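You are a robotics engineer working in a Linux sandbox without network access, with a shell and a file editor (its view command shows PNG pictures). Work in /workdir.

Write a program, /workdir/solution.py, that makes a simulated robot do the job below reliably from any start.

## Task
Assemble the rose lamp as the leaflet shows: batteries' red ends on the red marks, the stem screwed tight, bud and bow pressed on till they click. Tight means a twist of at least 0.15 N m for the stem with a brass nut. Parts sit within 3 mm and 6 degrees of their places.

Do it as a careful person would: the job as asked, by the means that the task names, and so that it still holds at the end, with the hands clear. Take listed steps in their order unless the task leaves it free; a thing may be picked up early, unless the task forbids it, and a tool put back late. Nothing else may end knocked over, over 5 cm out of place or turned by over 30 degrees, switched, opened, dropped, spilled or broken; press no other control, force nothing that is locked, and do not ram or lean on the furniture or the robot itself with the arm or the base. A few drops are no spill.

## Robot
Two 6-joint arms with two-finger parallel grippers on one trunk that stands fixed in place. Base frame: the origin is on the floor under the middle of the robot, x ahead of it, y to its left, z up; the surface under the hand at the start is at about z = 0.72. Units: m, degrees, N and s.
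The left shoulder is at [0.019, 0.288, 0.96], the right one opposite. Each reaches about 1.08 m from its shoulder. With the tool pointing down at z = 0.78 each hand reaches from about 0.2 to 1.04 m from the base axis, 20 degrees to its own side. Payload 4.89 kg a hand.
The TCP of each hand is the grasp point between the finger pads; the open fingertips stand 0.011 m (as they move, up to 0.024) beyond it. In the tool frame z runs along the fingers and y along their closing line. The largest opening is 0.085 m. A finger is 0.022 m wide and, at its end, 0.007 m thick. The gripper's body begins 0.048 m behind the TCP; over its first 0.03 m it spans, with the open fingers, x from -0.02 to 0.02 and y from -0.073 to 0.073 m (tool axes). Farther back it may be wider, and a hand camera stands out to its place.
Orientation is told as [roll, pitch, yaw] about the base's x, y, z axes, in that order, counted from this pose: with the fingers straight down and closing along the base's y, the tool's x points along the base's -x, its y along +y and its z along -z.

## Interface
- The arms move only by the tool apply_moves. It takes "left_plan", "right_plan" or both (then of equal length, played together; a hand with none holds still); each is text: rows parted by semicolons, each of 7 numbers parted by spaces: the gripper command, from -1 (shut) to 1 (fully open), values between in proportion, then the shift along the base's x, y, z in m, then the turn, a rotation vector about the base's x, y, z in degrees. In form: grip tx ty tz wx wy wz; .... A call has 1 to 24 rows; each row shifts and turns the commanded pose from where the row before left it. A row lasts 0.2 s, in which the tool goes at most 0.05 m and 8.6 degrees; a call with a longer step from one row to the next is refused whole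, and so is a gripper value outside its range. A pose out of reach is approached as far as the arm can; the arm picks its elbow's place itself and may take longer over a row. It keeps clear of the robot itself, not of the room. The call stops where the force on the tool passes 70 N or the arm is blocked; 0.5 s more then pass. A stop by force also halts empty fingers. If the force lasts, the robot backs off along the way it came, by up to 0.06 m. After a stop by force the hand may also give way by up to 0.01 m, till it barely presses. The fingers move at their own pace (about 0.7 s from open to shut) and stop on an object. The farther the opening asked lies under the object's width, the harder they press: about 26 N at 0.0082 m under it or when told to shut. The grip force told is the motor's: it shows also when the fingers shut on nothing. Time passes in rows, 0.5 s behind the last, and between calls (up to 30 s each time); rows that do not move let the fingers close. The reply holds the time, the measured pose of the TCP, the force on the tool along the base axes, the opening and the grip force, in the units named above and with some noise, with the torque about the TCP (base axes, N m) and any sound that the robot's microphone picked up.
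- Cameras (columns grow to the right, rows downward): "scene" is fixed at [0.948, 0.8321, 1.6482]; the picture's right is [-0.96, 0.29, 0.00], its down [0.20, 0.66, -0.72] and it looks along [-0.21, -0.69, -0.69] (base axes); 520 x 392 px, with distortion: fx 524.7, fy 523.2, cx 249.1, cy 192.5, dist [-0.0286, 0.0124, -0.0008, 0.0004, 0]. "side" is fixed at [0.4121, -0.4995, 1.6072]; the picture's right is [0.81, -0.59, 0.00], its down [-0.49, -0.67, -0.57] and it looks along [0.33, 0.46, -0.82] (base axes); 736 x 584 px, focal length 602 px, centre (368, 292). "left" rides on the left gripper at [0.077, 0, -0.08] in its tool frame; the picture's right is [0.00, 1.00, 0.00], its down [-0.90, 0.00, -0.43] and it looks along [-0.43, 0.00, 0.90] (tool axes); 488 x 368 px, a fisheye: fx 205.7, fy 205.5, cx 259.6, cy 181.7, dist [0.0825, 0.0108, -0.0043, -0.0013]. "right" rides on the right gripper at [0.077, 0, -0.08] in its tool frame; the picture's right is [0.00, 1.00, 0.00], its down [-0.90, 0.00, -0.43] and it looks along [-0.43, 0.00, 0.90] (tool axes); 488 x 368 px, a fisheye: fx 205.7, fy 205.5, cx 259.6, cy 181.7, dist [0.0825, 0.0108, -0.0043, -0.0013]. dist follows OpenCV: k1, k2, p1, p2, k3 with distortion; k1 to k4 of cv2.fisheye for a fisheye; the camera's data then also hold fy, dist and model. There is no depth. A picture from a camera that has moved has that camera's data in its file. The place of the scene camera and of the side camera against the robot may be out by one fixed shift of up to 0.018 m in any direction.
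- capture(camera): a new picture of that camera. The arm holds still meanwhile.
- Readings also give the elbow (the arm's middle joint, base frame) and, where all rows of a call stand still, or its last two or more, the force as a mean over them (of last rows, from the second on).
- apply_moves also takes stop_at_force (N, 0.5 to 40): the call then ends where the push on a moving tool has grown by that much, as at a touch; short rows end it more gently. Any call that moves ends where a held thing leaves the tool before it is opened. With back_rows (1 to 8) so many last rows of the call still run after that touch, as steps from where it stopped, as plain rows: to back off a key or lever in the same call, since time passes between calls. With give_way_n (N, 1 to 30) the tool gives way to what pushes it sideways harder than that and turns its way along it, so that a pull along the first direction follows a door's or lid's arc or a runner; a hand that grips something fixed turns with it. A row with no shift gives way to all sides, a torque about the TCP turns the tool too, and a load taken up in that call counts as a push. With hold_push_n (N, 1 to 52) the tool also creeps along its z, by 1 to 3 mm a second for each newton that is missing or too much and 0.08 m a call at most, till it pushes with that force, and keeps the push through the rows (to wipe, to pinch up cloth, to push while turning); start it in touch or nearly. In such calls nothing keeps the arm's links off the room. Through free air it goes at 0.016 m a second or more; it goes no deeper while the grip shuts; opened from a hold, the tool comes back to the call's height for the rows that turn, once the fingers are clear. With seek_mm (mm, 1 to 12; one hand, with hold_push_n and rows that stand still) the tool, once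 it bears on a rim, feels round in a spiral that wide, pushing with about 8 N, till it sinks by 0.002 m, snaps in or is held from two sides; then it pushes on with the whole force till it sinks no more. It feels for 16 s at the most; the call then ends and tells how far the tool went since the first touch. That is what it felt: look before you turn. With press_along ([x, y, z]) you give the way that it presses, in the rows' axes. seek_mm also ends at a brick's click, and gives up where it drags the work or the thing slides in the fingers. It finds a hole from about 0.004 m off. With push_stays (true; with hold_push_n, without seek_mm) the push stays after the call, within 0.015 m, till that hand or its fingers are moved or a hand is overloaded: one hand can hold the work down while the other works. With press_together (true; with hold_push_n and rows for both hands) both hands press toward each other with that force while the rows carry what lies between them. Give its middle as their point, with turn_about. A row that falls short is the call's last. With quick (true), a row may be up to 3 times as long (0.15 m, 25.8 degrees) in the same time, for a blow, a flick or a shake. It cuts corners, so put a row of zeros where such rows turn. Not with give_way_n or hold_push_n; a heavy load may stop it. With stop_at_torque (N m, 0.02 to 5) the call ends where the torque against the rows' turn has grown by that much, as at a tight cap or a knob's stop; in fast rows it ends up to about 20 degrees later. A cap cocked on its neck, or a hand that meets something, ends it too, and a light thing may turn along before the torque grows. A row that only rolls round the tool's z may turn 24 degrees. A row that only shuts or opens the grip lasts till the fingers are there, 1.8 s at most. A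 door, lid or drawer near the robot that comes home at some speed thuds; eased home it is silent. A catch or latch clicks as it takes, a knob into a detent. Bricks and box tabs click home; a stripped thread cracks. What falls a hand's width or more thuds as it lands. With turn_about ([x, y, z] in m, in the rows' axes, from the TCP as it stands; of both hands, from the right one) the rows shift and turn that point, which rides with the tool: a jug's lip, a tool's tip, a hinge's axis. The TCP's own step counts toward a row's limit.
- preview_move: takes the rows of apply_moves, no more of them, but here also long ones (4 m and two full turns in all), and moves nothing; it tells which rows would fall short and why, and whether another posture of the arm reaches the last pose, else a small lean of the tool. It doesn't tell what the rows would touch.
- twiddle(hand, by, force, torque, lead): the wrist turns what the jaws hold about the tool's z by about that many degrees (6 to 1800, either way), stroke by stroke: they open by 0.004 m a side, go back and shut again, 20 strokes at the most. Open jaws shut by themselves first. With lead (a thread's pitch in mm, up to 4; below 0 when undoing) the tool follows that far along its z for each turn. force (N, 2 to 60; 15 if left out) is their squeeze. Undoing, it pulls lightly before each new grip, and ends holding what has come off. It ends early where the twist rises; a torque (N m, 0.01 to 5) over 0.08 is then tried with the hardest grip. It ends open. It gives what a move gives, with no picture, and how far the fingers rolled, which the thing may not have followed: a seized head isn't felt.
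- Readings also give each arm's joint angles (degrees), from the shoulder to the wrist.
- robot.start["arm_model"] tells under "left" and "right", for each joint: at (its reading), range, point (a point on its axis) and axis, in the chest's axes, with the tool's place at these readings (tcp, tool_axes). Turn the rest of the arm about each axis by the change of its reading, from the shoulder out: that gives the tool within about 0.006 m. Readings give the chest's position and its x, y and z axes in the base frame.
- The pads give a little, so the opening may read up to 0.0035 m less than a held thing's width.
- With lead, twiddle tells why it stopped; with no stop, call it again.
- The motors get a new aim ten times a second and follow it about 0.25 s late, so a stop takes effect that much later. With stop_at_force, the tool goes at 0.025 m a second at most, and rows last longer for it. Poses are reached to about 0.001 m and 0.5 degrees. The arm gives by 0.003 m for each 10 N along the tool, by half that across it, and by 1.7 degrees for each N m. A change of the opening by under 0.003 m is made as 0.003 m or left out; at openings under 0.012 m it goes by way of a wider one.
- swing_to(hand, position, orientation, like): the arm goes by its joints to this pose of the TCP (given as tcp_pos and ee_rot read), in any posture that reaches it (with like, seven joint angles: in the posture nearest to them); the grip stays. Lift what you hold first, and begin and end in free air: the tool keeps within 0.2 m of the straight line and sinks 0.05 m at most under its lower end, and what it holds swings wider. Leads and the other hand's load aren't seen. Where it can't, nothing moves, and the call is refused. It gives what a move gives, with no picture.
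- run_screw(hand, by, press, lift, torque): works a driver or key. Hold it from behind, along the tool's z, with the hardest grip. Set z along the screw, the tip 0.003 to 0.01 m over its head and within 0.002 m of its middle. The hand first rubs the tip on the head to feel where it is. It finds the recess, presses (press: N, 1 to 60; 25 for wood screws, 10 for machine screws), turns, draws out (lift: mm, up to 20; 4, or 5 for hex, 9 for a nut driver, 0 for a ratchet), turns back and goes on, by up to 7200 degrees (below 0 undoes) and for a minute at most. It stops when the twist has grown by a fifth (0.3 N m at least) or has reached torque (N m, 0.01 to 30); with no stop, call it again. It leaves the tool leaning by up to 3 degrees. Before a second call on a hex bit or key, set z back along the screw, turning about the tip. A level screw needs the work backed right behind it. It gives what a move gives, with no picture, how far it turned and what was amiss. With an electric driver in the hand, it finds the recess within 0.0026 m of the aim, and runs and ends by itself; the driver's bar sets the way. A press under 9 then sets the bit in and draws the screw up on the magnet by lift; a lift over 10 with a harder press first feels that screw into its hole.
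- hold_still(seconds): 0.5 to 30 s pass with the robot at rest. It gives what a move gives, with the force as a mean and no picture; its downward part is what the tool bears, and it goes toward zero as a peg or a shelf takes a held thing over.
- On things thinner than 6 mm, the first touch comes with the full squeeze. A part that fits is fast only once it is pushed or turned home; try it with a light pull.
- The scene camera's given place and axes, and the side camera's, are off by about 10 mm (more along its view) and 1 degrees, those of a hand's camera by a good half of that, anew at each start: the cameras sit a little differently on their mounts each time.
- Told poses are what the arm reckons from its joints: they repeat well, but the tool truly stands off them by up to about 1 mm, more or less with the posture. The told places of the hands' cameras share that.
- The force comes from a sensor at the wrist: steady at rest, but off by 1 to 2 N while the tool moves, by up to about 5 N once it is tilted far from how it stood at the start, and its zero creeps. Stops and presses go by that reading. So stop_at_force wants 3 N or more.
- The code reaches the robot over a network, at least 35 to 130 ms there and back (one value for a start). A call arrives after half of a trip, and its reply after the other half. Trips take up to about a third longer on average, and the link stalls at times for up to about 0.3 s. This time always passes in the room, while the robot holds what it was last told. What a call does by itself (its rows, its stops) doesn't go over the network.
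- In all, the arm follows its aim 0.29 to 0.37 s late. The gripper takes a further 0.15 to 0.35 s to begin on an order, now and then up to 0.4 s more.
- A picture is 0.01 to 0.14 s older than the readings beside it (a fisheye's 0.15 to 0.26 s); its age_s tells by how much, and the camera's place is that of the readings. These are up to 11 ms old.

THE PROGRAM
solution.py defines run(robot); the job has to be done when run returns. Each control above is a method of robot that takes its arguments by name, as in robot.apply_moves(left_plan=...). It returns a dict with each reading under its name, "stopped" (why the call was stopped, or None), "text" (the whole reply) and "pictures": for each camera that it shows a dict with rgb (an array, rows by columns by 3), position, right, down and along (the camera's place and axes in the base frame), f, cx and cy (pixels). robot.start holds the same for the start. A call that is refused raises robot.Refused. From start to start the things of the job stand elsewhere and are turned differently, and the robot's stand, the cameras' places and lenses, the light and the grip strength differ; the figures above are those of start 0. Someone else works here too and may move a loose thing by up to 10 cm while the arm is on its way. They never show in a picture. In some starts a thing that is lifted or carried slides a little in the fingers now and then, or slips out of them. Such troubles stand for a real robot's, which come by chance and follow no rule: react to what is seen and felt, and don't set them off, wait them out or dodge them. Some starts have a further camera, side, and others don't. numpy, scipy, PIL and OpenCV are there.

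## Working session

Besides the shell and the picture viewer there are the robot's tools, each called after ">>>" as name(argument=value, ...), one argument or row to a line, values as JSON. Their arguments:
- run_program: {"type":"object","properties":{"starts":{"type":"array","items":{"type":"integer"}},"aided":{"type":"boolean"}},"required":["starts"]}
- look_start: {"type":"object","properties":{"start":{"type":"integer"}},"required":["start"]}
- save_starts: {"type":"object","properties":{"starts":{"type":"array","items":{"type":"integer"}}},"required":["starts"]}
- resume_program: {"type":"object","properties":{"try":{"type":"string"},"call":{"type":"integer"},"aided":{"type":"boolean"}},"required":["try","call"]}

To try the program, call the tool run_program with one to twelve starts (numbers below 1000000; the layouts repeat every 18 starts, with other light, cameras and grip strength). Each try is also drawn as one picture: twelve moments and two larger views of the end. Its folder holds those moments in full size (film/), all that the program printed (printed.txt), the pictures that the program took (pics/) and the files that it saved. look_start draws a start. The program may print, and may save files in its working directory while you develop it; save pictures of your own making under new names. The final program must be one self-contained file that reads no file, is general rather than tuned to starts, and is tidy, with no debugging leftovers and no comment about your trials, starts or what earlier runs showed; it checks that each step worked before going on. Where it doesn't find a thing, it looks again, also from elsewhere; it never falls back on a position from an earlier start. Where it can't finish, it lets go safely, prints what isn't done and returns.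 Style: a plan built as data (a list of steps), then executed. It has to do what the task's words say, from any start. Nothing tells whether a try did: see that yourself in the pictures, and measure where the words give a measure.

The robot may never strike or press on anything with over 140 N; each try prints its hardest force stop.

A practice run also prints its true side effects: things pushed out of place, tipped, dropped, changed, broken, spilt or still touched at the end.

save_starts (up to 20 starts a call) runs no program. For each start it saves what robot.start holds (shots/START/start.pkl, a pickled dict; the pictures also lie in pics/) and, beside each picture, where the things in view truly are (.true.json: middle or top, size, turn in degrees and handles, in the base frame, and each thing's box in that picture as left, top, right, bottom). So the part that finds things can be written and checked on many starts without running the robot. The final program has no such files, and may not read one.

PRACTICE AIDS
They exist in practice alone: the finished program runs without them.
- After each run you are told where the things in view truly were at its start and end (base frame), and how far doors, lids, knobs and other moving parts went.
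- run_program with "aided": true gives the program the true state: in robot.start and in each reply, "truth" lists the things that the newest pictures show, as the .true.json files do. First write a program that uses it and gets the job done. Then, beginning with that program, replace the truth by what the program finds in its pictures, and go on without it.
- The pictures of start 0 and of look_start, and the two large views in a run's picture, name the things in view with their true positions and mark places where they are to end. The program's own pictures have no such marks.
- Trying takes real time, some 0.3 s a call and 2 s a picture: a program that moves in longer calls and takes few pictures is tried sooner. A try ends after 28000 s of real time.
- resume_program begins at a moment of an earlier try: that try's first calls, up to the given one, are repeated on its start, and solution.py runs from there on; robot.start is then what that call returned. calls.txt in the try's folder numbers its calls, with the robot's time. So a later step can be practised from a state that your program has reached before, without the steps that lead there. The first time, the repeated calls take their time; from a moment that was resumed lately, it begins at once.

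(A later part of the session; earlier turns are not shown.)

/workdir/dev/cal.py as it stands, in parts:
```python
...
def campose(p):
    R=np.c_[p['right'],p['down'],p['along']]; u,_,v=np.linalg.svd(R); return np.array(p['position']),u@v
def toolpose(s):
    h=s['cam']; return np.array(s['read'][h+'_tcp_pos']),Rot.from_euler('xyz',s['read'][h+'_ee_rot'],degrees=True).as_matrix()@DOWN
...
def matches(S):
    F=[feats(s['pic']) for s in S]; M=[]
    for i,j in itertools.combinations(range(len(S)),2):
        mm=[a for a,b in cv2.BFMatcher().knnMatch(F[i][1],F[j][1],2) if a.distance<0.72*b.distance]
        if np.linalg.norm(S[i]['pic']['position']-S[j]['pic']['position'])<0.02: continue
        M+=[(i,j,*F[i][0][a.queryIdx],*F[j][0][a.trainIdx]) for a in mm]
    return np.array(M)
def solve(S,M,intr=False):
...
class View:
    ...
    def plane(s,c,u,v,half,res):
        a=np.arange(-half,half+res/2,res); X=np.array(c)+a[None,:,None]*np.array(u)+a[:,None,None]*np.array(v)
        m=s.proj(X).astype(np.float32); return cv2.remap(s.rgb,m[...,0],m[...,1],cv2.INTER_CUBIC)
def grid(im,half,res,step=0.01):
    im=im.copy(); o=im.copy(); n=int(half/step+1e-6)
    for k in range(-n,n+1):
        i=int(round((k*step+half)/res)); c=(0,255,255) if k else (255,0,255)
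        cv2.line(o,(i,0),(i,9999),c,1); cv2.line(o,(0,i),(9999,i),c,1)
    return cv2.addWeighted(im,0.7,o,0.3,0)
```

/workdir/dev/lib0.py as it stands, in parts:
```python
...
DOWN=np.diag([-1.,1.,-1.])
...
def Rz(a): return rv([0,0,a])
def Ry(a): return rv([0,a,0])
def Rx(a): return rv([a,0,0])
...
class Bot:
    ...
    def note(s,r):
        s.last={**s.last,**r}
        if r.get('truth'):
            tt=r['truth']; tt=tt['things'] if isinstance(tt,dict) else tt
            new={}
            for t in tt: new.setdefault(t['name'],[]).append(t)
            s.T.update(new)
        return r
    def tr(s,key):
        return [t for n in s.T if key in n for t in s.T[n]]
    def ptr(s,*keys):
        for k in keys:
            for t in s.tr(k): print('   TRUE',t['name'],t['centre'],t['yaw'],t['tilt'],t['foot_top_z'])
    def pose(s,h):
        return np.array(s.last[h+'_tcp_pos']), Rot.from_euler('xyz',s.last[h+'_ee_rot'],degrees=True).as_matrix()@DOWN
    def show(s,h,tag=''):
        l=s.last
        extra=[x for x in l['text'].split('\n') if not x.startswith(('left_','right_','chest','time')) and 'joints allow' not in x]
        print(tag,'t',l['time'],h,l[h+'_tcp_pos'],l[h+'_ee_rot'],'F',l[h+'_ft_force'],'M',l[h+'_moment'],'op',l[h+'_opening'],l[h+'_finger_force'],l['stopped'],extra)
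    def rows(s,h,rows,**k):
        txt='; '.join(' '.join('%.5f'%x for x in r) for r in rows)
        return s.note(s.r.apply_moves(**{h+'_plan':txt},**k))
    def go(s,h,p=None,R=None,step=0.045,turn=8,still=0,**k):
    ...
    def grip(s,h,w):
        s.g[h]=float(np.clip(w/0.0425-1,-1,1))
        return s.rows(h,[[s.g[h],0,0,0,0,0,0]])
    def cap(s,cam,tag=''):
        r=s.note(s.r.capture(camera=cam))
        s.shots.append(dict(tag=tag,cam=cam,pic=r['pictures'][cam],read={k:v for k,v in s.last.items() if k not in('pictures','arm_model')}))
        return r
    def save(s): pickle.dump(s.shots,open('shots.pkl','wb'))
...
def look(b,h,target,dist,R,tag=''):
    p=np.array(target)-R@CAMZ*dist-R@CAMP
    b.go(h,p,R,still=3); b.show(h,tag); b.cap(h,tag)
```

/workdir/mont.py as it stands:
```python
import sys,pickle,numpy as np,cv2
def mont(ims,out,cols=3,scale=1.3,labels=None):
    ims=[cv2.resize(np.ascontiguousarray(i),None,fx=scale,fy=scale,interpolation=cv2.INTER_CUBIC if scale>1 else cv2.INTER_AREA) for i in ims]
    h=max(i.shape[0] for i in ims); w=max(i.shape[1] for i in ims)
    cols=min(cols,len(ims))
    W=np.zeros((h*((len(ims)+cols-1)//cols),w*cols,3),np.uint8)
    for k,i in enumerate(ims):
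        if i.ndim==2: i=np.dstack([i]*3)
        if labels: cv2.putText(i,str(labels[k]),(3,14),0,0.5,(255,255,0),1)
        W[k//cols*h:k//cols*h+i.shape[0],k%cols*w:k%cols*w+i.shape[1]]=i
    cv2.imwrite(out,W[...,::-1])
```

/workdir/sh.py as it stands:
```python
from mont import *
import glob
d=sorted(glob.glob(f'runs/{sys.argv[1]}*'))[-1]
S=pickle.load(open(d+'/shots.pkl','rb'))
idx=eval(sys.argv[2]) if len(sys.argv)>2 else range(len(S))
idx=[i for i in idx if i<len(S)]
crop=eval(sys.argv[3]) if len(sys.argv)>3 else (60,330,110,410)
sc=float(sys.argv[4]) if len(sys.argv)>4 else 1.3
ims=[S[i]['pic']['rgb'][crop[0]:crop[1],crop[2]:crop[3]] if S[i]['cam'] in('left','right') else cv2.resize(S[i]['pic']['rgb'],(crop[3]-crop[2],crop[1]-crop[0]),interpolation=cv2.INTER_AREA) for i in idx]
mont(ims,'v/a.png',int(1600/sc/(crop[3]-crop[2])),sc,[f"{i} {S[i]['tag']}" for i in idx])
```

View /workdir/v/a.png

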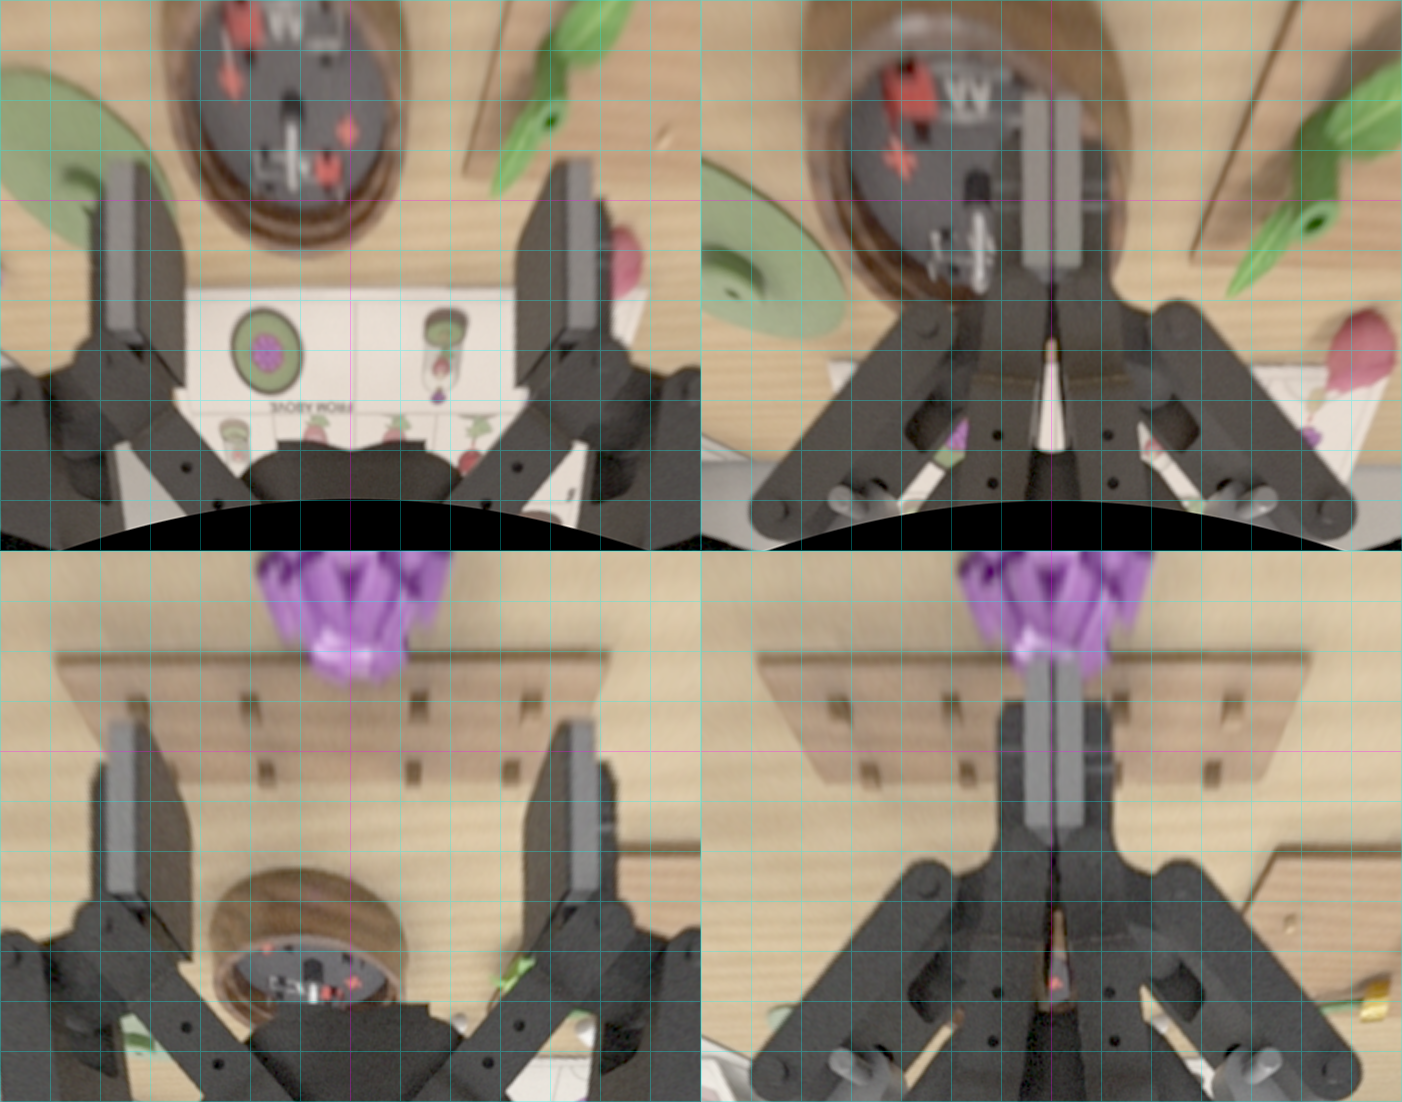

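```bash
cd /workdir && python3 -c "
import sys; sys.path.insert(0,'dev')
from cal import *
import copy
np.set_printoptions(precision=3,suppress=True,linewidth=150)
S=[s for s in pickle.load(open('runs/003_start2/shots.pkl','rb'))]
C=S[:13]
M=matches(C); print(solve(C,M))
rel=[(toolpose(s)[1].T@(campose(s['pic'])[0]-toolpose(s)[0]),toolpose(s)[1].T@campose(s['pic'])[1]) for s in C]
t=np.mean([r[0] for r in rel],0); Rm=Rot.from_matrix([r[1] for r in rel]).mean().as_matrix()
D=copy.deepcopy(C)
for s in D:
    p,T=toolpose(s); R=T@Rm; P0,R0=campose(s['pic'])
    print((P0-p-T@t)*1000,Rot.from_matrix(R0@R.T).as_rotvec(degrees=True),s['read']['right_ee_rot'],s['read']['right_moment'])
    s['pic'].update(position=p+T@t,right=R[:,0],down=R[:,1],along=R[:,2])
print(solve(D,M))
for i in (12,13): print(S[i]['pic']['position'],S[i]['pic']['along'],S[i]['read']['right_tcp_pos'])
"; cat runs/003*/calls.txt | sed -n 30,62p | tr '\n' ';'
```

```text
(array([-0.075, -5.454, -3.403, -0.214,  0.439, -0.469]), array([0.043, 0.066, 0.389, 0.009, 0.007, 0.015]), 2484, np.float64(0.27991393539774545))
[-0.198  0.016 -0.127] [-0.071 -0.006  0.013] [0.0, 0.0, 0.0] [0.03, 0.14, 0.01]
[ 0.27  -0.065  0.165] [-0.08   0.038 -0.025] [0.2, 23.3, 0.2] [0.06, -0.08, -0.01]
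[0.152 0.111 0.076] [-0.042  0.019  0.025] [-0.1, -25.0, -0.2] [-0.07, 0.1, -0.01]
[ 0.153 -0.306  0.046] [-0.029  0.035  0.052] [30.1, 0.1, -0.1] [0.11, -0.05, -0.05]
[ 0.065 -0.007 -0.177] [-0.041 -0.053  0.045] [-30.0, 0.2, 0.3] [-0.11, 0.14, -0.1]
[ 0.014 -0.073 -0.154] [-0.086 -0.014 -0.03 ] [-0.1, -0.2, 60.0] [-0.15, 0.19, -0.01]
[ 0.073 -0.074 -0.163] [-0.14   0.059  0.029] [0.1, 0.1, 119.6] [-0.03, 0.08, -0.01]
[-0.063  0.124 -0.106] [-0.125  0.045 -0.001] [25.1, -0.2, 60.4] [0.01, -0.07, -0.04]
[-0.024  0.064  0.101] [-0.067 -0.074  0.02 ] [0.1, 0.2, -60.3] [-0.03, 0.09, 0.0]
[ 0.042 -0.153  0.271] [-0.099  0.011  0.019] [-0.2, 0.0, -119.8] [-0.1, 0.14, -0.02]
[-0.001  0.059 -0.129] [-0.125 -0.007  0.002] [-0.3, 0.0, -157.7] [-0.08, 0.11, 0.0]
[ 0.002  0.249 -0.023] [-0.106 -0.021 -0.029] [0.3, 24.9, -90.2] [-0.03, -0.02, -0.02]
[-0.1    0.046  0.171] [-0.031  0.016 -0.006] [-0.3, 0.0, 0.4] [-0.01, 0.06, -0.01]
(array([ 0.088, -5.533, -4.192, -0.197,  0.441, -0.354]), array([0.045, 0.066, 0.362, 0.01 , 0.007, 0.016]), 2490, np.float64(0.28298820168843447))
[ 0.67  -0.057  0.901] [ 0.43  -0.002 -0.903] [0.7483, -0.0564, 0.8212]
[ 0.67  -0.057  0.901] [ 0.43  -0.002 -0.903] [0.7483, -0.0564, 0.8211]
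30 43.0 s capture;31 44.4 s apply_moves;32 48.0 s apply_moves;33 49.0 s hold_still;34 50.4 s apply_moves;35 51.7 s apply_moves;36 53.0 s apply_moves;37 54.3 s apply_moves;38 55.4 s apply_moves;39 56.9 s apply_moves;40 58.9 s apply_moves;41 60.4 s apply_moves;42 60.5 s capture;43 62.0 s apply_moves;44 63.5 s apply_moves;45 63.5 s capture;46 67.7 s apply_moves;47 69.2 s apply_moves;48 69.2 s capture;49 74.5 s apply_moves;50 74.6 s capture;51 74.7 s capture;52 76.4 s apply_moves;53 77.9 s apply_moves;54 78.0 s capture;55 83.7 s apply_moves;56 86.6 s apply_moves;57 88.1 s apply_moves;58 88.1 s capture;59 90.0 s apply_moves;60 91.6 s apply_moves;61 91.6 s capture;62 94.9 s apply_moves;
```

```bash
cd /workdir && sed -i "s/l\['stopped'\],extra)/[e[:230] for e in extra if e!='taken'])/" dev/lib0.py && cat >> dev/lib0.py <<'E'
def wrap(a): return (a+180)%360-180
E
cat > dev/e3.py <<'E'
def run(robot):
    b=Bot(robot); h='right'
    B=b.tr('lamp base')[0]; base=np.array(B['centre']); base[2]=0.72
    b.grip(h,0.0178); b.show(h,'open')
    for i in range(3):
        b.by(h,[0,0,0.004],still=2); b.show(h,'up')
    b.by(h,[0,0,0.07],still=2); b.cap(h,'bat left'); b.ptr('battery','lamp base')
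    for k,t in [(1,t) for t in b.tr('battery') if t['centre'][0]<0.7]:
        c=np.array(t['centre']); ya=t['yaw']; flip=abs(wrap(ya))>90; ty=wrap(ya+180*flip)
        b.grip(h,0.035)
        b.go(h,[c[0],c[1],0.82],Rz(ty)@DOWN); b.go(h,[c[0],c[1],0.7465],Rz(ty)@DOWN,still=2); b.show(h,'pre')
        b.grip(h,0); b.show(h,'grip'); b.by(h,[0,0,0.08],still=2); b.cap(h,'bat held'); b.show(h,'held'); b.ptr('battery')
        by=B['yaw']+180*k; a=np.radians(by); q=base+0.029*np.array([np.sin(a),-np.cos(a),0])
        R=Rz(wrap(by+180*flip))@DOWN
        b.go(h,q+[0,0,0.10],R); b.go(h,q+[0,0,0.05],R,still=2); b.cap(h,'bat over'); b.show(h,'over'); b.ptr('battery')
        for i in range(10):
            b.rows(h,[[-1,0,0,-0.002,0,0,0]]+[[-1,0,0,0,0,0,0]]*2); b.show(h,'down')
            if b.last['right_ft_force'][2]>15: break
        b.cap(h,'bat in'); b.ptr('battery','lamp base')
        b.grip(h,0.0178); b.show(h,'open'); b.by(h,[0,0,0.08],still=2); b.cap(h,'bat left'); b.ptr('battery','lamp base')
    b.go(h,base+[0.07,0,0.1],DOWN,still=2); b.cap(h,'both')
    c=np.array(b.tr('cover')[0]['centre'])
    b.grip(h,0.05); b.go(h,[c[0],c[1],0.82],DOWN); b.go(h,[c[0],c[1],0.749],DOWN,still=2); b.cap(h,'cover pre')
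    b.grip(h,0); b.show(h,'grip'); b.by(h,[0,0,0.07],still=2); b.cap(h,'cover held'); b.show(h,'held'); b.ptr('cover')
    b.go(h,base+[0,0,0.1],DOWN); b.go(h,base+[0,0,0.084],DOWN,still=2); b.cap(h,'cover over'); b.ptr('cover','lamp base')
    b.go(h,base+[0,0,0.04],DOWN,step=0.002,stop_at_force=6); b.show(h,'down'); b.cap(h,'cover in'); b.ptr('cover','lamp base')
    b.save()
E
cat dev/lib0.py dev/e3.py > solution.py
```

```text
(no output)
```

>>> resume_program(
  try="003_start2",
  call=49,
  aided=true,
)

```text
start 2: the program ran to its end; ended at 132 s after 43 calls; force stops 0; side effects: rl cover is still touched; picture: runs/004_start2/film.png
truly, at the start (base frame, m): round lamp base middle [0.818, -0.086, 0.745], turned -92.0 degrees; white battery with a red end middle [0.751, -0.229, 0.727], turned 37.0 degrees; white battery with a red end middle [0.628, 0.011, 0.727], turned -11.0 degrees; moss green cover middle [0.861, -0.225, 0.729], turned 90.0 degrees; sleeve with two leaves middle [0.797, 0.04, 0.747], turned 160.0 degrees; pale green calyx middle [0.628, -0.048, 0.728], turned 7.0 degrees; wide red petal cup middle [0.739, 0.145, 0.747], turned -42.0 degrees; narrow pink petal cup middle [0.896, 0.141, 0.739], turned -63.0 degrees; clear dome middle [0.709, -0.353, 0.813], turned 159.0 degrees; stem with a brass nut middle [0.84, 0.244, 0.729], turned -100.0 degrees; cream light bud middle [0.669, 0.09, 0.729], turned -161.0 degrees; purple rosette bow middle [0.902, -0.354, 0.732], turned -80.0 degrees; gold grooved post middle [0.785, 0.305, 0.812], turned -180.0 degrees; yellow posy middle [0.73, 0.305, 0.754], turned -90.0 degrees; white name card middle [0.67, 0.345, 0.745], turned -90.0 degrees; gold grooved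 post middle [0.785, 0.385, 0.812], turned -180.0 degrees
truly, at the end (base frame, m): round lamp base middle [0.818, -0.086, 0.745], turned -92.0 degrees; white battery with a red end middle [0.79, -0.085, 0.735], turned -92.0 degrees; white battery with a red end middle [0.846, -0.086, 0.735], turned 88.0 degrees; moss green cover middle [0.818, -0.086, 0.752], turned 90.0 degrees; sleeve with two leaves middle [0.797, 0.04, 0.747], turned 160.0 degrees; pale green calyx middle [0.628, -0.048, 0.728], turned 7.0 degrees; wide red petal cup middle [0.739, 0.145, 0.747], turned -42.0 degrees; narrow pink petal cup middle [0.896, 0.141, 0.739], turned -63.0 degrees; clear dome middle [0.709, -0.353, 0.813], turned 159.0 degrees; stem with a brass nut middle [0.84, 0.244, 0.729], turned -100.0 degrees; cream light bud middle [0.669, 0.09, 0.729], turned -161.0 degrees; purple rosette bow middle [0.902, -0.354, 0.732], turned -80.0 degrees; rose lamp leaflet middle [1.034, -0.01, 0.853], turned -90.0 degrees; white name card middle [0.67, 0.345, 0.745], turned -90.0 degrees; yellow posy middle [0.73, 0.385, 0.754], turned -90.0 degrees; yellow posy middle [0.73, 0.305, 0.754], turned -90.0 degrees
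0.7663] [0.2, 0.0, 88.0] F [1.3, -0.2, 0.8] M [0.01, 0.18, 0.02] op 0.0141 26.5 []
down t 100.0 right [0.8472, -0.0867, 0.7645] [0.1, 0.0, 88.0] F [1.3, -0.7, 0.8] M [-0.01, 0.19, 0.0] op 0.0141 26.8 []
down t 101.3 right [0.8474, -0.0872, 0.7626] [0.1, 0.1, 87.9] F [0.8, -1.4, 0.4] M [-0.06, 0.13, 0.02] op 0.0141 26.7 []
down t 102.6 right [0.8473, -0.0874, 0.7603] [0.1, 0.0, 88.0] F [1.0, 0.0, 0.6] M [-0.12, 0.15, 0.0] op 0.0141 27.3 []
down t 103.9 right [0.8471, -0.0873, 0.7582] [0.1, 0.0, 88.0] F [1.0, 0.2, -0.1] M [-0.04, 0.15, 0.01] op 0.0141 27.0 []
down t 105.2 right [0.8471, -0.0873, 0.7567] [0.2, 0.0, 88.0] F [-0.4, -0.2, 1.2] M [0.04, 0.13, 0.02] op 0.0141 27.2 []
down t 106.5 right [0.8469, -0.0871, 0.7543] [0.2, 0.0, 88.0] F [0.1, 0.0, 0.2] M [-0.02, 0.2, 0.03] op 0.0141 27.3 []
down t 107.8 right [0.8473, -0.0868, 0.754] [0.2, 0.1, 88.0] F [-1.5, -2.1, 4.2] M [-0.04, 0.19, 0.03] op 0.0141 26.9 []
down t 109.2 right [0.8473, -0.0868, 0.754] [0.0, 0.3, 88.0] F [-1.5, -0.5, 7.6] M [-0.15, 0.23, 0.04] op 0.0141 27.4 []
   TRUE white battery with a red end [0.79, -0.085, 0.735] -92.0 0 [0.728, 0.742]
   TRUE white battery with a red end [0.847, -0.086, 0.735] 88.0 2 [0.728, 0.742]
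   TRUE round lamp base [0.819, -0.086, 0.745] -92.0 0 [0.72, 0.77]
open t 111.4 right [0.8471, -0.0868, 0.754] [0.1, 0.3, 88.0] F [0.3, -0.2, 1.3] M [-0.04, 0.17, -0.01] op 0.0168 0.1 []
   TRUE white battery with a red end [0.79, -0.085, 0.735] -92.0 0 [0.728, 0.742]
   TRUE white battery with a red end [0.846, -0.086, 0.735] 88.0 0 [0.728, 0.742]
   TRUE round lamp base [0.818, -0.086, 0.745] -92.0 0 [0.72, 0.77]
grip t 122.2 right [0.8613, -0.2248, 0.7488] [-0.3, -0.2, 0.1] F [0.4, 0.4, 1.2] M [-0.09, 0.08, -0.01] op 0.028 26.6 []
held t 123.7 right [0.8611, -0.225, 0.8184] [-0.2, -0.2, 0.1] F [0.5, 0.0, -0.5] M [-0.02, 0.05, -0.03] op 0.028 26.9 []
   TRUE moss green cover [0.861, -0.225, 0.799] 90.0 0 [0.79, 0.808]
   TRUE moss green cover [0.818, -0.086, 0.785] 90.0 0 [0.775, 0.794]
   TRUE round lamp base [0.818, -0.086, 0.745] -92.0 0 [0.72, 0.77]
down t 131.6 right [0.8186, -0.0854, 0.7719] [-0.2, 0.1, 0.0] F [0.2, 0.3, 1.1] M [-0.11, 0.02, 0.01] op 0.028 26.3 ["stopped in row 21 (right hand): the force on the tool changed by as much as was asked; the commanded pose now lies on the row's line, as far along as the tool got"]
   TRUE moss green cover [0.818, -0.086, 0.752] 90.0 0 [0.743, 0.761]
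   TRUE round lamp base [0.818, -0.086, 0.745] -92.0 0 [0.72, 0.77]
```

```bash
cd /workdir && head -12 runs/004*/printed.txt; python3 sh.py 004
```

```text
open t 76.8 right [0.7903, -0.0852, 0.754] [0.6, 0.1, -92.1] F [-0.8, 0.4, 2.4] M [-0.08, 0.01, 0.0] op 0.0163 0.0 []
up t 78.1 right [0.7904, -0.0852, 0.7539] [0.7, 0.1, -92.2] F [-1.4, -0.3, 6.5] M [-0.06, 0.03, -0.01] op 0.0163 0.2 []
up t 79.5 right [0.7895, -0.0852, 0.754] [0.5, 0.1, -92.1] F [-0.5, 0.1, -2.0] M [-0.03, -0.01, -0.01] op 0.0168 0.0 []
up t 80.8 right [0.7897, -0.0853, 0.7592] [0.6, 0.1, -92.1] F [0.5, 0.3, 0.6] M [-0.02, 0.06, -0.01] op 0.0176 0.1 []
   TRUE white battery with a red end [0.79, -0.086, 0.735] -92.0 0 [0.728, 0.742]
   TRUE white battery with a red end [0.628, 0.011, 0.727] -11.0 0 [0.72, 0.734]
   TRUE round lamp base [0.818, -0.087, 0.745] -92.0 0 [0.72, 0.77]
pre t 88.1 right [0.6279, 0.0108, 0.7459] [0.0, 0.1, -10.9] F [1.0, -0.2, 0.3] M [0.02, 0.14, 0.01] op 0.0347 0.0 []
grip t 89.6 right [0.6279, 0.0108, 0.7461] [0.0, 0.1, -10.9] F [1.0, 0.0, 0.5] M [-0.01, 0.15, 0.01] op 0.0141 26.8 []
held t 91.1 right [0.6276, 0.0109, 0.8264] [0.0, 0.1, -10.9] F [0.3, 0.4, -0.1] M [-0.06, 0.05, -0.02] op 0.0141 26.8 []
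   TRUE white battery with a red end [0.79, -0.086, 0.735] -92.0 0 [0.728, 0.742]
   TRUE white battery with a red end [0.628, 0.011, 0.807] -11.0 2 [0.8, 0.815]
```

View /workdir/v/a.png

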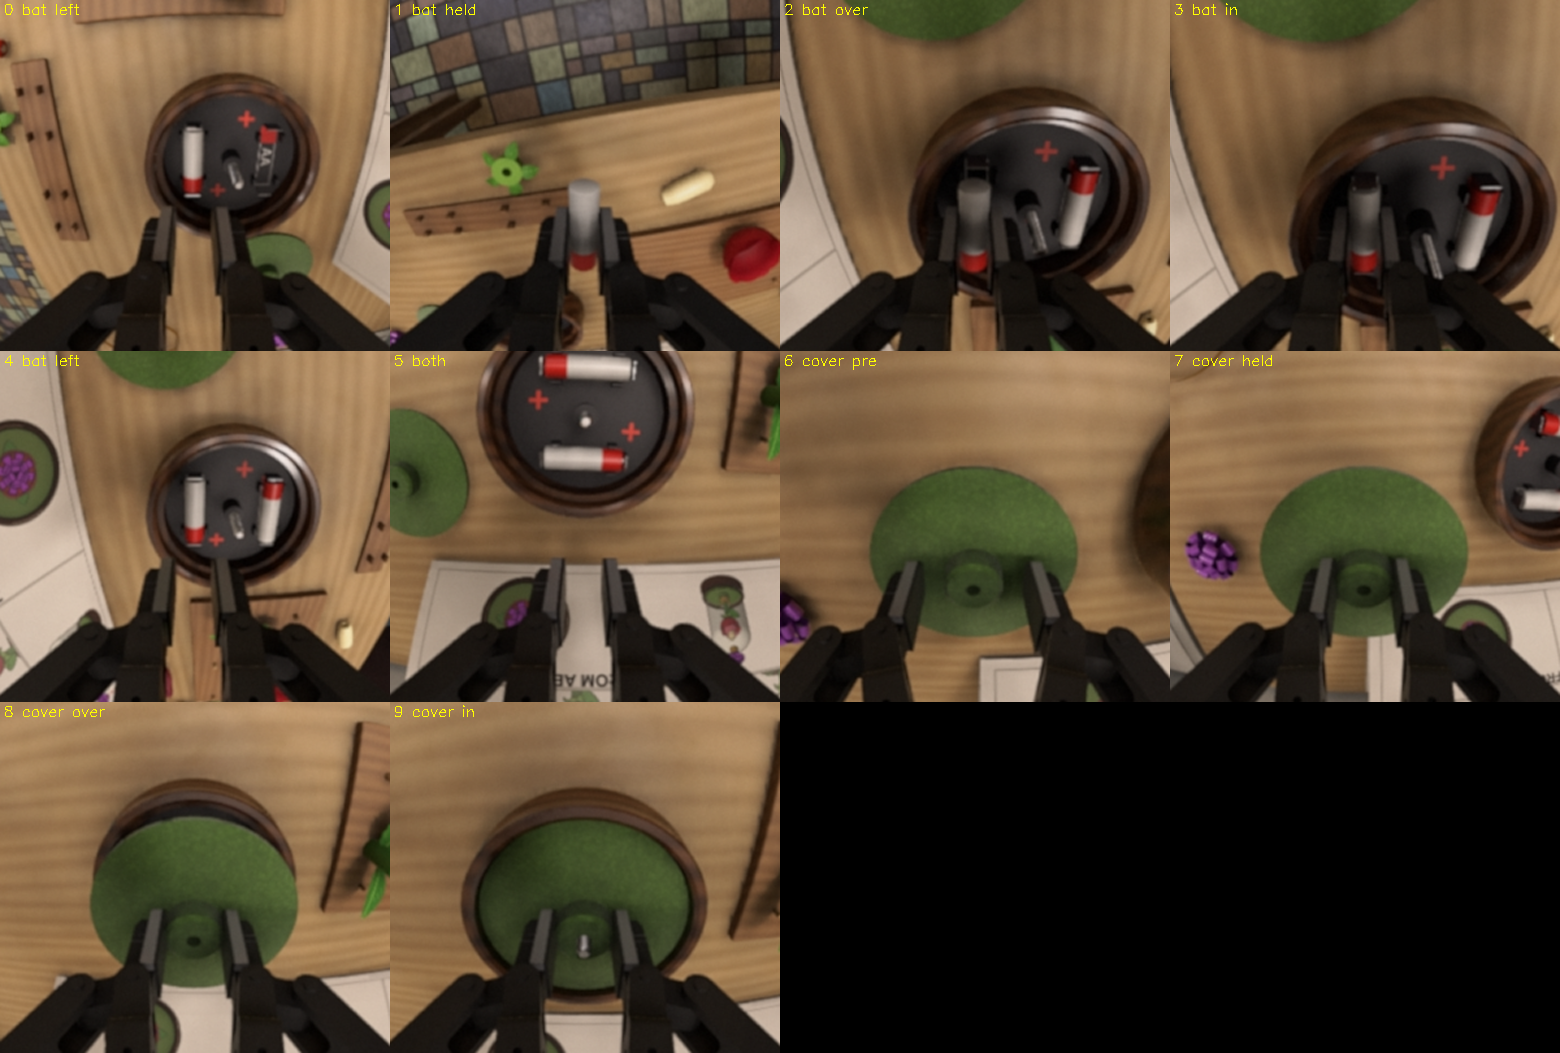

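```bash
cd /workdir && cat > dev/e4.py <<'E'
def run(robot):
    b=Bot(robot); h='right'
    B=b.tr('lamp base')[0]; base=np.array(B['centre']); base[2]=0.72
    b.grip(h,0.085); b.by(h,[0,0,0.1]); b.go(h,[0.62,-0.2,1.0],DOWN)
    h='left'
    b.go(h,[0.68,0.12,1.02],DOWN)
    tg=np.array([0.72,0.05,0.72])
    for R,d in ((DOWN,0.3),(Ry(20)@DOWN,0.25),(Ry(-25)@DOWN,0.25),(Rx(25)@DOWN,0.25),(Rx(-25)@DOWN,0.25),(Rz(60)@DOWN,0.25),(Rz(120)@DOWN,0.25),(Rz(60)@Rx(25)@DOWN,0.2),(Rz(-60)@DOWN,0.2),(Rz(-120)@DOWN,0.2),(DOWN,0.2)):
        look(b,h,tg,d,R,'cal')
    b.go(h,[0.85,0.19,0.82],DOWN,still=3); b.cap(h,'stem')
    b.go(h,[0.89,0.19,0.82],DOWN,still=3); b.cap(h,'stem')
    b.save()
E
cat dev/lib0.py dev/e4.py > solution.py; tail -1 runs/004*/calls.txt
```

```text
92 131.6 s capture
```

>>> resume_program(
  try="004_start2",
  call=92,
  aided=true,
)

```text
start 2: the program ran to its end; ended at 176 s after 30 calls; force stops 0; side effects: none; picture: runs/005_start2/film.png
truly, at the start (base frame, m): round lamp base middle [0.818, -0.086, 0.745], turned -92.0 degrees; white battery with a red end middle [0.751, -0.229, 0.727], turned 37.0 degrees; white battery with a red end middle [0.628, 0.011, 0.727], turned -11.0 degrees; moss green cover middle [0.861, -0.225, 0.729], turned 90.0 degrees; sleeve with two leaves middle [0.797, 0.04, 0.747], turned 160.0 degrees; pale green calyx middle [0.628, -0.048, 0.728], turned 7.0 degrees; wide red petal cup middle [0.739, 0.145, 0.747], turned -42.0 degrees; narrow pink petal cup middle [0.896, 0.141, 0.739], turned -63.0 degrees; clear dome middle [0.709, -0.353, 0.813], turned 159.0 degrees; stem with a brass nut middle [0.84, 0.244, 0.729], turned -100.0 degrees; cream light bud middle [0.669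, 0.09, 0.729], turned -161.0 degrees; purple rosette bow middle [0.902, -0.354, 0.732], turned -80.0 degrees; gold grooved post middle [0.785, 0.305, 0.812], turned -180.0 degrees; yellow posy middle [0.73, 0.305, 0.754], turned -90.0 degrees; white name card middle [0.67, 0.345, 0.745], turned -90.0 degrees; gold grooved post middle [0.785, 0.385, 0.812], turned -180.0 degrees
truly, at the end (base frame, m): round lamp base middle [0.818, -0.086, 0.745], turned -92.0 degrees; white battery with a red end middle [0.79, -0.085, 0.735], turned -92.0 degrees; moss green cover middle [0.819, -0.086, 0.752], turned 90.0 degrees; sleeve with two leaves middle [0.797, 0.04, 0.747], turned 160.0 degrees; pale green calyx middle [0.628, -0.048, 0.728], turned 7.0 degrees; wide red petal cup middle [0.739, 0.145, 0.747], turned -42.0 degrees; narrow pink petal cup middle [0.896, 0.141, 0.739], turned -63.0 degrees; clear dome middle [0.709, -0.353, 0.813], turned 159.0 degrees; stem with a brass nut middle [0.84, 0.244, 0.729], turned -100.0 degrees; cream light bud middle [0.669, 0.09, 0.729], turned -161.0 degrees; purple rosette bow middle [0.902, -0.354, 0.732], turned -80.0 degrees; gold grooved post middle [0.785, 0.305, 0.812], turned -180.0 degrees; yellow posy middle [0.73, 0.305, 0.754], turned -90.0 degrees; gold grooved post middle [0.785, 0.385, 0.812], turned -180.0 degrees; rose lamp leaflet middle [1.034, -0.01, 0.853], turned -90.0 degrees; yellow posy middle [0.73, 0.385, 0.754], turned -90.0 degrees
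cal t 140.9 left [0.6684, 0.0507, 0.911] [0.0, 0.0, 0.0] F [-0.7, 0.2, -0.1] M [-0.03, -0.09, 0.01] op 0.0851 0.0 []
cal t 142.9 left [0.7412, 0.05, 0.8676] [-0.1, 19.8, -0.1] F [-0.1, -1.6, -1.0] M [0.23, 0.02, -0.07] op 0.0851 0.0 []
cal t 145.4 left [0.6307, 0.0503, 0.8391] [0.0, -24.9, 0.0] F [-1.1, 2.0, 0.8] M [-0.23, -0.08, -0.09] op 0.0851 0.0 []
cal t 147.8 left [0.6902, -0.012, 0.8522] [25.1, 0.1, 0.2] F [-1.7, 0.1, -0.3] M [-0.01, -0.18, -0.1] op 0.0851 0.1 []
cal t 150.6 left [0.6897, 0.1121, 0.8517] [-25.2, 0.1, 0.2] F [0.3, -0.6, -0.3] M [0.06, -0.01, -0.01] op 0.0851 0.1 []
cal t 153.7 left [0.7042, 0.0237, 0.8665] [0.1, -0.3, 59.6] F [-0.8, 0.5, -0.9] M [-0.08, -0.11, 0.01] op 0.0851 0.0 []
cal t 156.7 left [0.7358, 0.0236, 0.8655] [0.2, 0.1, 119.9] F [-1.4, 0.2, -0.8] M [-0.02, -0.2, 0.01] op 0.0851 0.0 []
cal t 159.9 left [0.7518, 0.021, 0.8115] [24.5, -0.1, 60.3] F [-0.5, -1.6, -1.4] M [0.26, 0.02, -0.1] op 0.0851 0.2 []
cal t 164.4 left [0.7153, 0.0577, 0.821] [0.4, 0.0, -60.2] F [-0.5, 0.0, -0.4] M [0.0, -0.08, 0.02] op 0.0851 0.0 []
cal t 167.4 left [0.724, 0.0577, 0.8205] [0.1, 0.2, -119.6] F [-0.6, 0.2, 0.0] M [-0.04, -0.1, 0.04] op 0.0851 0.1 []
cal t 171.8 left [0.7108, 0.0505, 0.8206] [-0.2, -0.1, -0.3] F [-0.8, 0.4, -0.1] M [-0.05, -0.1, 0.0] op 0.0851 0.0 []
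```

```bash
cd /workdir && tail -1 runs/005*/calls.txt; python3 -c "
import sys; sys.path.insert(0,'dev')
from cal import *; from mont import mont
np.set_printoptions(precision=3,suppress=True,linewidth=150)
S=[s for s in pickle.load(open('runs/005_start2/shots.pkl','rb'))]
C=S[:11]; M=matches(C); print(solve(C,M)); x=solve(C,M)[0]
mont([grid(View(s['pic'],x).plane([0.84,0.244,0.729],[1,0,0],[0,-1,0],0.07,0.00025),0.07,0.00025) for s in S[11:]],'v/a.png',2,1)
"
```

```text
122 175.7 s capture
(array([-0.364, -4.172, -7.327,  0.37 ,  0.211,  0.029]), array([0.075, 0.109, 0.391, 0.007, 0.006, 0.009]), 2985, np.float64(0.22509680118841593))
```

View /workdir/v/a.png

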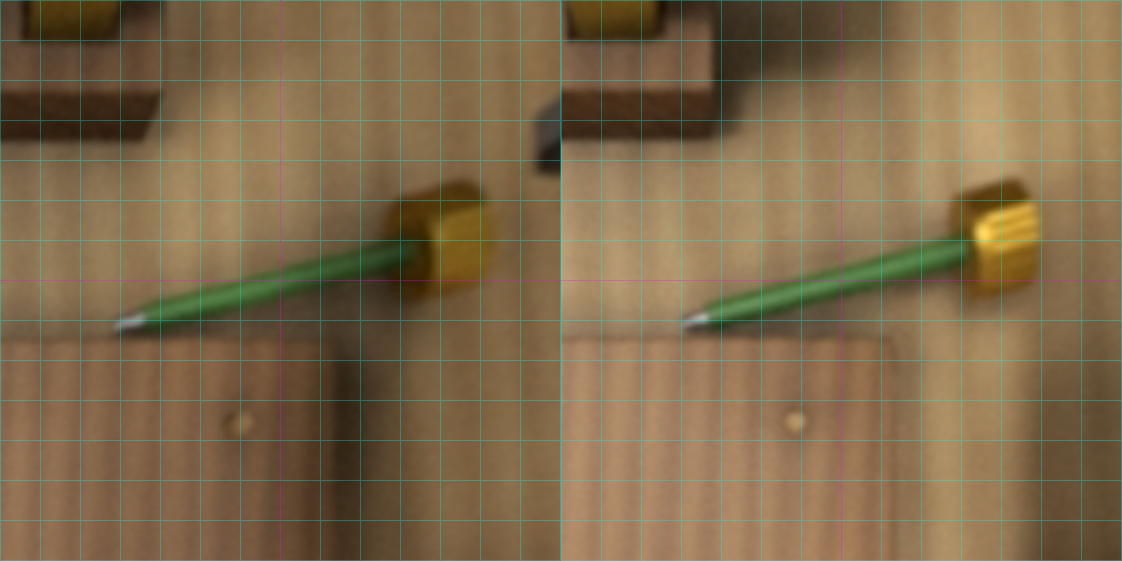

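```bash
cd /workdir && cat > dev/e5.py <<'E'
def run(robot):
    b=Bot(robot); h='left'
    base=np.array([0.8183,-0.086,0.72])
    c=np.array([0.84,0.244,0.729]); a=Rz(14)@Ry(-8)@[-1,0,0]
    R=Rz(14)@Ry(-20)@DOWN
    g=c-a*0.008
    p=g-R[:,2]*0.0215
    b.grip(h,0.02); b.go(h,p+[0,0,0.06],R); b.go(h,p,R,step=0.005,stop_at_force=8); b.show(h,'pre'); b.cap(h,'pre')
    b.grip(h,0); b.show(h,'grip'); p0,R0=b.pose(h)
    b.by(h,[0,-0.01,0.1],still=2); b.cap(h,'held'); b.ptr('brass')
    ct=R0.T@(c-p0); 
    R=Rz(-25)@Ry(-78)@DOWN
    b.go(h,[0.76,0.08,0.9]); b.go(h,[0.76,0.0,0.9],R)
    tg=base+[0,0,0.05+0.0425+0.006]
    b.go(h,tg-R@ct,R,still=2); b.cap(h,'over'); b.show(h,'over'); b.ptr('brass')
    for RR in (Rz(60)@Ry(-25)@DOWN,Rz(100)@Ry(-25)@DOWN):
        look(b,'right',base+[0,0,0.05],0.2,RR,'watch')
    b.cap('side')
    e=tg-b.tr('brass')[0]['centre']; b.by(h,e,still=2); b.cap(h,'over'); b.ptr('brass')
    b.by(h,[0,0,-0.02],step=0.001,stop_at_force=4); b.show(h,'down'); b.cap(h,'in'); b.cap('right','in'); b.ptr('brass','base')
    b.grip(h,0.03); b.show(h,'open'); b.note(robot.hold_still(seconds=2)); b.cap(h,'free'); b.cap('right','free'); b.ptr('brass','base')
    b.save()
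E
cat dev/lib0.py dev/e5.py > solution.py
```

```text
(no output)
```

>>> resume_program(
  try="005_start2",
  call=122,
  aided=true,
)

```text
start 2: the program ran to its end; ended at 205 s after 25 calls; force stops 1, the hardest at 110 N; side effects: none; picture: runs/006_start2/film.png
truly, at the start (base frame, m): round lamp base middle [0.818, -0.086, 0.745], turned -92.0 degrees; white battery with a red end middle [0.751, -0.229, 0.727], turned 37.0 degrees; white battery with a red end middle [0.628, 0.011, 0.727], turned -11.0 degrees; moss green cover middle [0.861, -0.225, 0.729], turned 90.0 degrees; sleeve with two leaves middle [0.797, 0.04, 0.747], turned 160.0 degrees; pale green calyx middle [0.628, -0.048, 0.728], turned 7.0 degrees; wide red petal cup middle [0.739, 0.145, 0.747], turned -42.0 degrees; narrow pink petal cup middle [0.896, 0.141, 0.739], turned -63.0 degrees; clear dome middle [0.709, -0.353, 0.813], turned 159.0 degrees; stem with a brass nut middle [0.84, 0.244, 0.729], turned -100.0 degrees; cream light bud middle [0.669, 0.09, 0.729], turned -161.0 degrees; purple rosette bow middle [0.902, -0.354, 0.732], turned -80.0 degrees; gold grooved post middle [0.785, 0.305, 0.812], turned -180.0 degrees; yellow posy middle [0.73, 0.305, 0.754], turned -90.0 degrees; white name card middle [0.67, 0.345, 0.745], turned -90.0 degrees; gold grooved post middle [0.785, 0.385, 0.812], turned -180.0 degrees
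truly, at the end (base frame, m): round lamp base middle [0.818, -0.086, 0.745], turned -92.0 degrees; moss green cover middle [0.819, -0.086, 0.752], turned 90.0 degrees; sleeve with two leaves middle [0.797, 0.04, 0.747], turned 160.0 degrees; pale green calyx middle [0.628, -0.048, 0.728], turned 7.0 degrees; wide red petal cup middle [0.739, 0.145, 0.747], turned -42.0 degrees; narrow pink petal cup middle [0.896, 0.141, 0.739], turned -63.0 degrees; clear dome middle [0.709, -0.353, 0.813], turned 159.0 degrees; stem with a brass nut middle [0.84, 0.244, 0.728], turned -104.0 degrees; purple rosette bow middle [0.902, -0.354, 0.732], turned -80.0 degrees; rose lamp leaflet middle [1.034, -0.01, 0.853], turned -90.0 degrees; folded teal t-shirt middle [0.75, -0.572, 0.751], turned -89.0 degrees; folded teal t-shirt middle [0.754, -0.579, 0.73], turned -91.0 degrees
pre t 182.5 left [0.8412, 0.2448, 0.7566] [0.3, -20.0, 13.8] F [-1.0, 1.2, 2.1] M [-0.13, -0.09, -0.04] op 0.0195 0.1 ["stopped in row 13 (left hand): the force on the tool changed by as much as was asked; the commanded pose now lies on the row's line, as far along as the tool got"]
grip t 183.9 left [0.841, 0.2446, 0.7575] [0.3, -20.0, 13.8] F [-1.7, 0.6, 2.8] M [-0.12, -0.12, 0.0] op 0.0 16.9 []
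   TRUE stem with a brass nut [0.84, 0.244, 0.728] -104.0 98 [0.707, 0.75]
over t 190.9 left [0.7973, -0.0755, 0.8357] [0.2, -78.2, -25.4] F [-0.5, 3.5, 1.8] M [0.08, 0.23, -0.39] op 0.0 22.1 []
   TRUE stem with a brass nut [0.84, 0.244, 0.728] -104.0 98 [0.707, 0.75]
watch t 194.1 right [0.793, -0.1302, 0.8594] [0.2, -25.2, 60.5] F [-1.1, -1.4, 2.2] M [0.11, -0.01, 0.02] op 0.0856 0.2 ['the left forearm leant on something, up to 21 N']
watch t 196.4 right [0.8265, -0.1355, 0.8557] [-0.5, -25.0, 99.7] F [-0.3, -0.5, -0.1] M [0.04, -0.02, -0.03] op 0.0851 0.0 ['the left forearm leant on something, up to 20 N']
   TRUE stem with a brass nut [0.84, 0.244, 0.728] -104.0 98 [0.707, 0.75]
down t 200.3 left [0.7998, -0.1512, 0.8492] [0.5, -77.6, -24.2] F [-1.7, 3.6, 0.6] M [0.05, 0.09, -0.29] op 0.0 21.9 ['stops so far: 1, the hardest at 110 N', "stopped in row 9 (left hand): the force on the tool changed by as much as was asked (hand on the other arm); the commanded pose now lies on the row's line, as far along as the tool got"]
   TRUE stem with a brass nut [0.84, 0.244, 0.728] -104.0 98 [0.707, 0.75]
   TRUE round lamp base [0.818, -0.086, 0.745] -92.0 0 [0.72, 0.77]
open t 201.9 left [0.8039, -0.1458, 0.8493] [-0.1, -77.6, -23.4] F [4.6, 18.2, 1.5] M [-0.06, 0.2, -0.52] op 0.0269 0.0 ['stops so far: 1, the hardest at 110 N']
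   TRUE stem with a brass nut [0.84, 0.244, 0.728] -104.0 98 [0.707, 0.75]
   TRUE round lamp base [0.818, -0.086, 0.745] -92.0 0 [0.72, 0.77]
```

```bash
cd /workdir && head -4 runs/006*/printed.txt; tail -1 runs/006*/calls.txt; python3 sh.py 006
```

```text
pre t 182.5 left [0.8412, 0.2448, 0.7566] [0.3, -20.0, 13.8] F [-1.0, 1.2, 2.1] M [-0.13, -0.09, -0.04] op 0.0195 0.1 ["stopped in row 13 (left hand): the force on the tool changed by as much as was asked; the commanded pose now lies on the row's line, as far along as the tool got"]
grip t 183.9 left [0.841, 0.2446, 0.7575] [0.3, -20.0, 13.8] F [-1.7, 0.6, 2.8] M [-0.12, -0.12, 0.0] op 0.0 16.9 []
   TRUE stem with a brass nut [0.84, 0.244, 0.728] -104.0 98 [0.707, 0.75]
over t 190.9 left [0.7973, -0.0755, 0.8357] [0.2, -78.2, -25.4] F [-0.5, 3.5, 1.8] M [0.08, 0.23, -0.39] op 0.0 22.1 []
147 204.6 s capture
```

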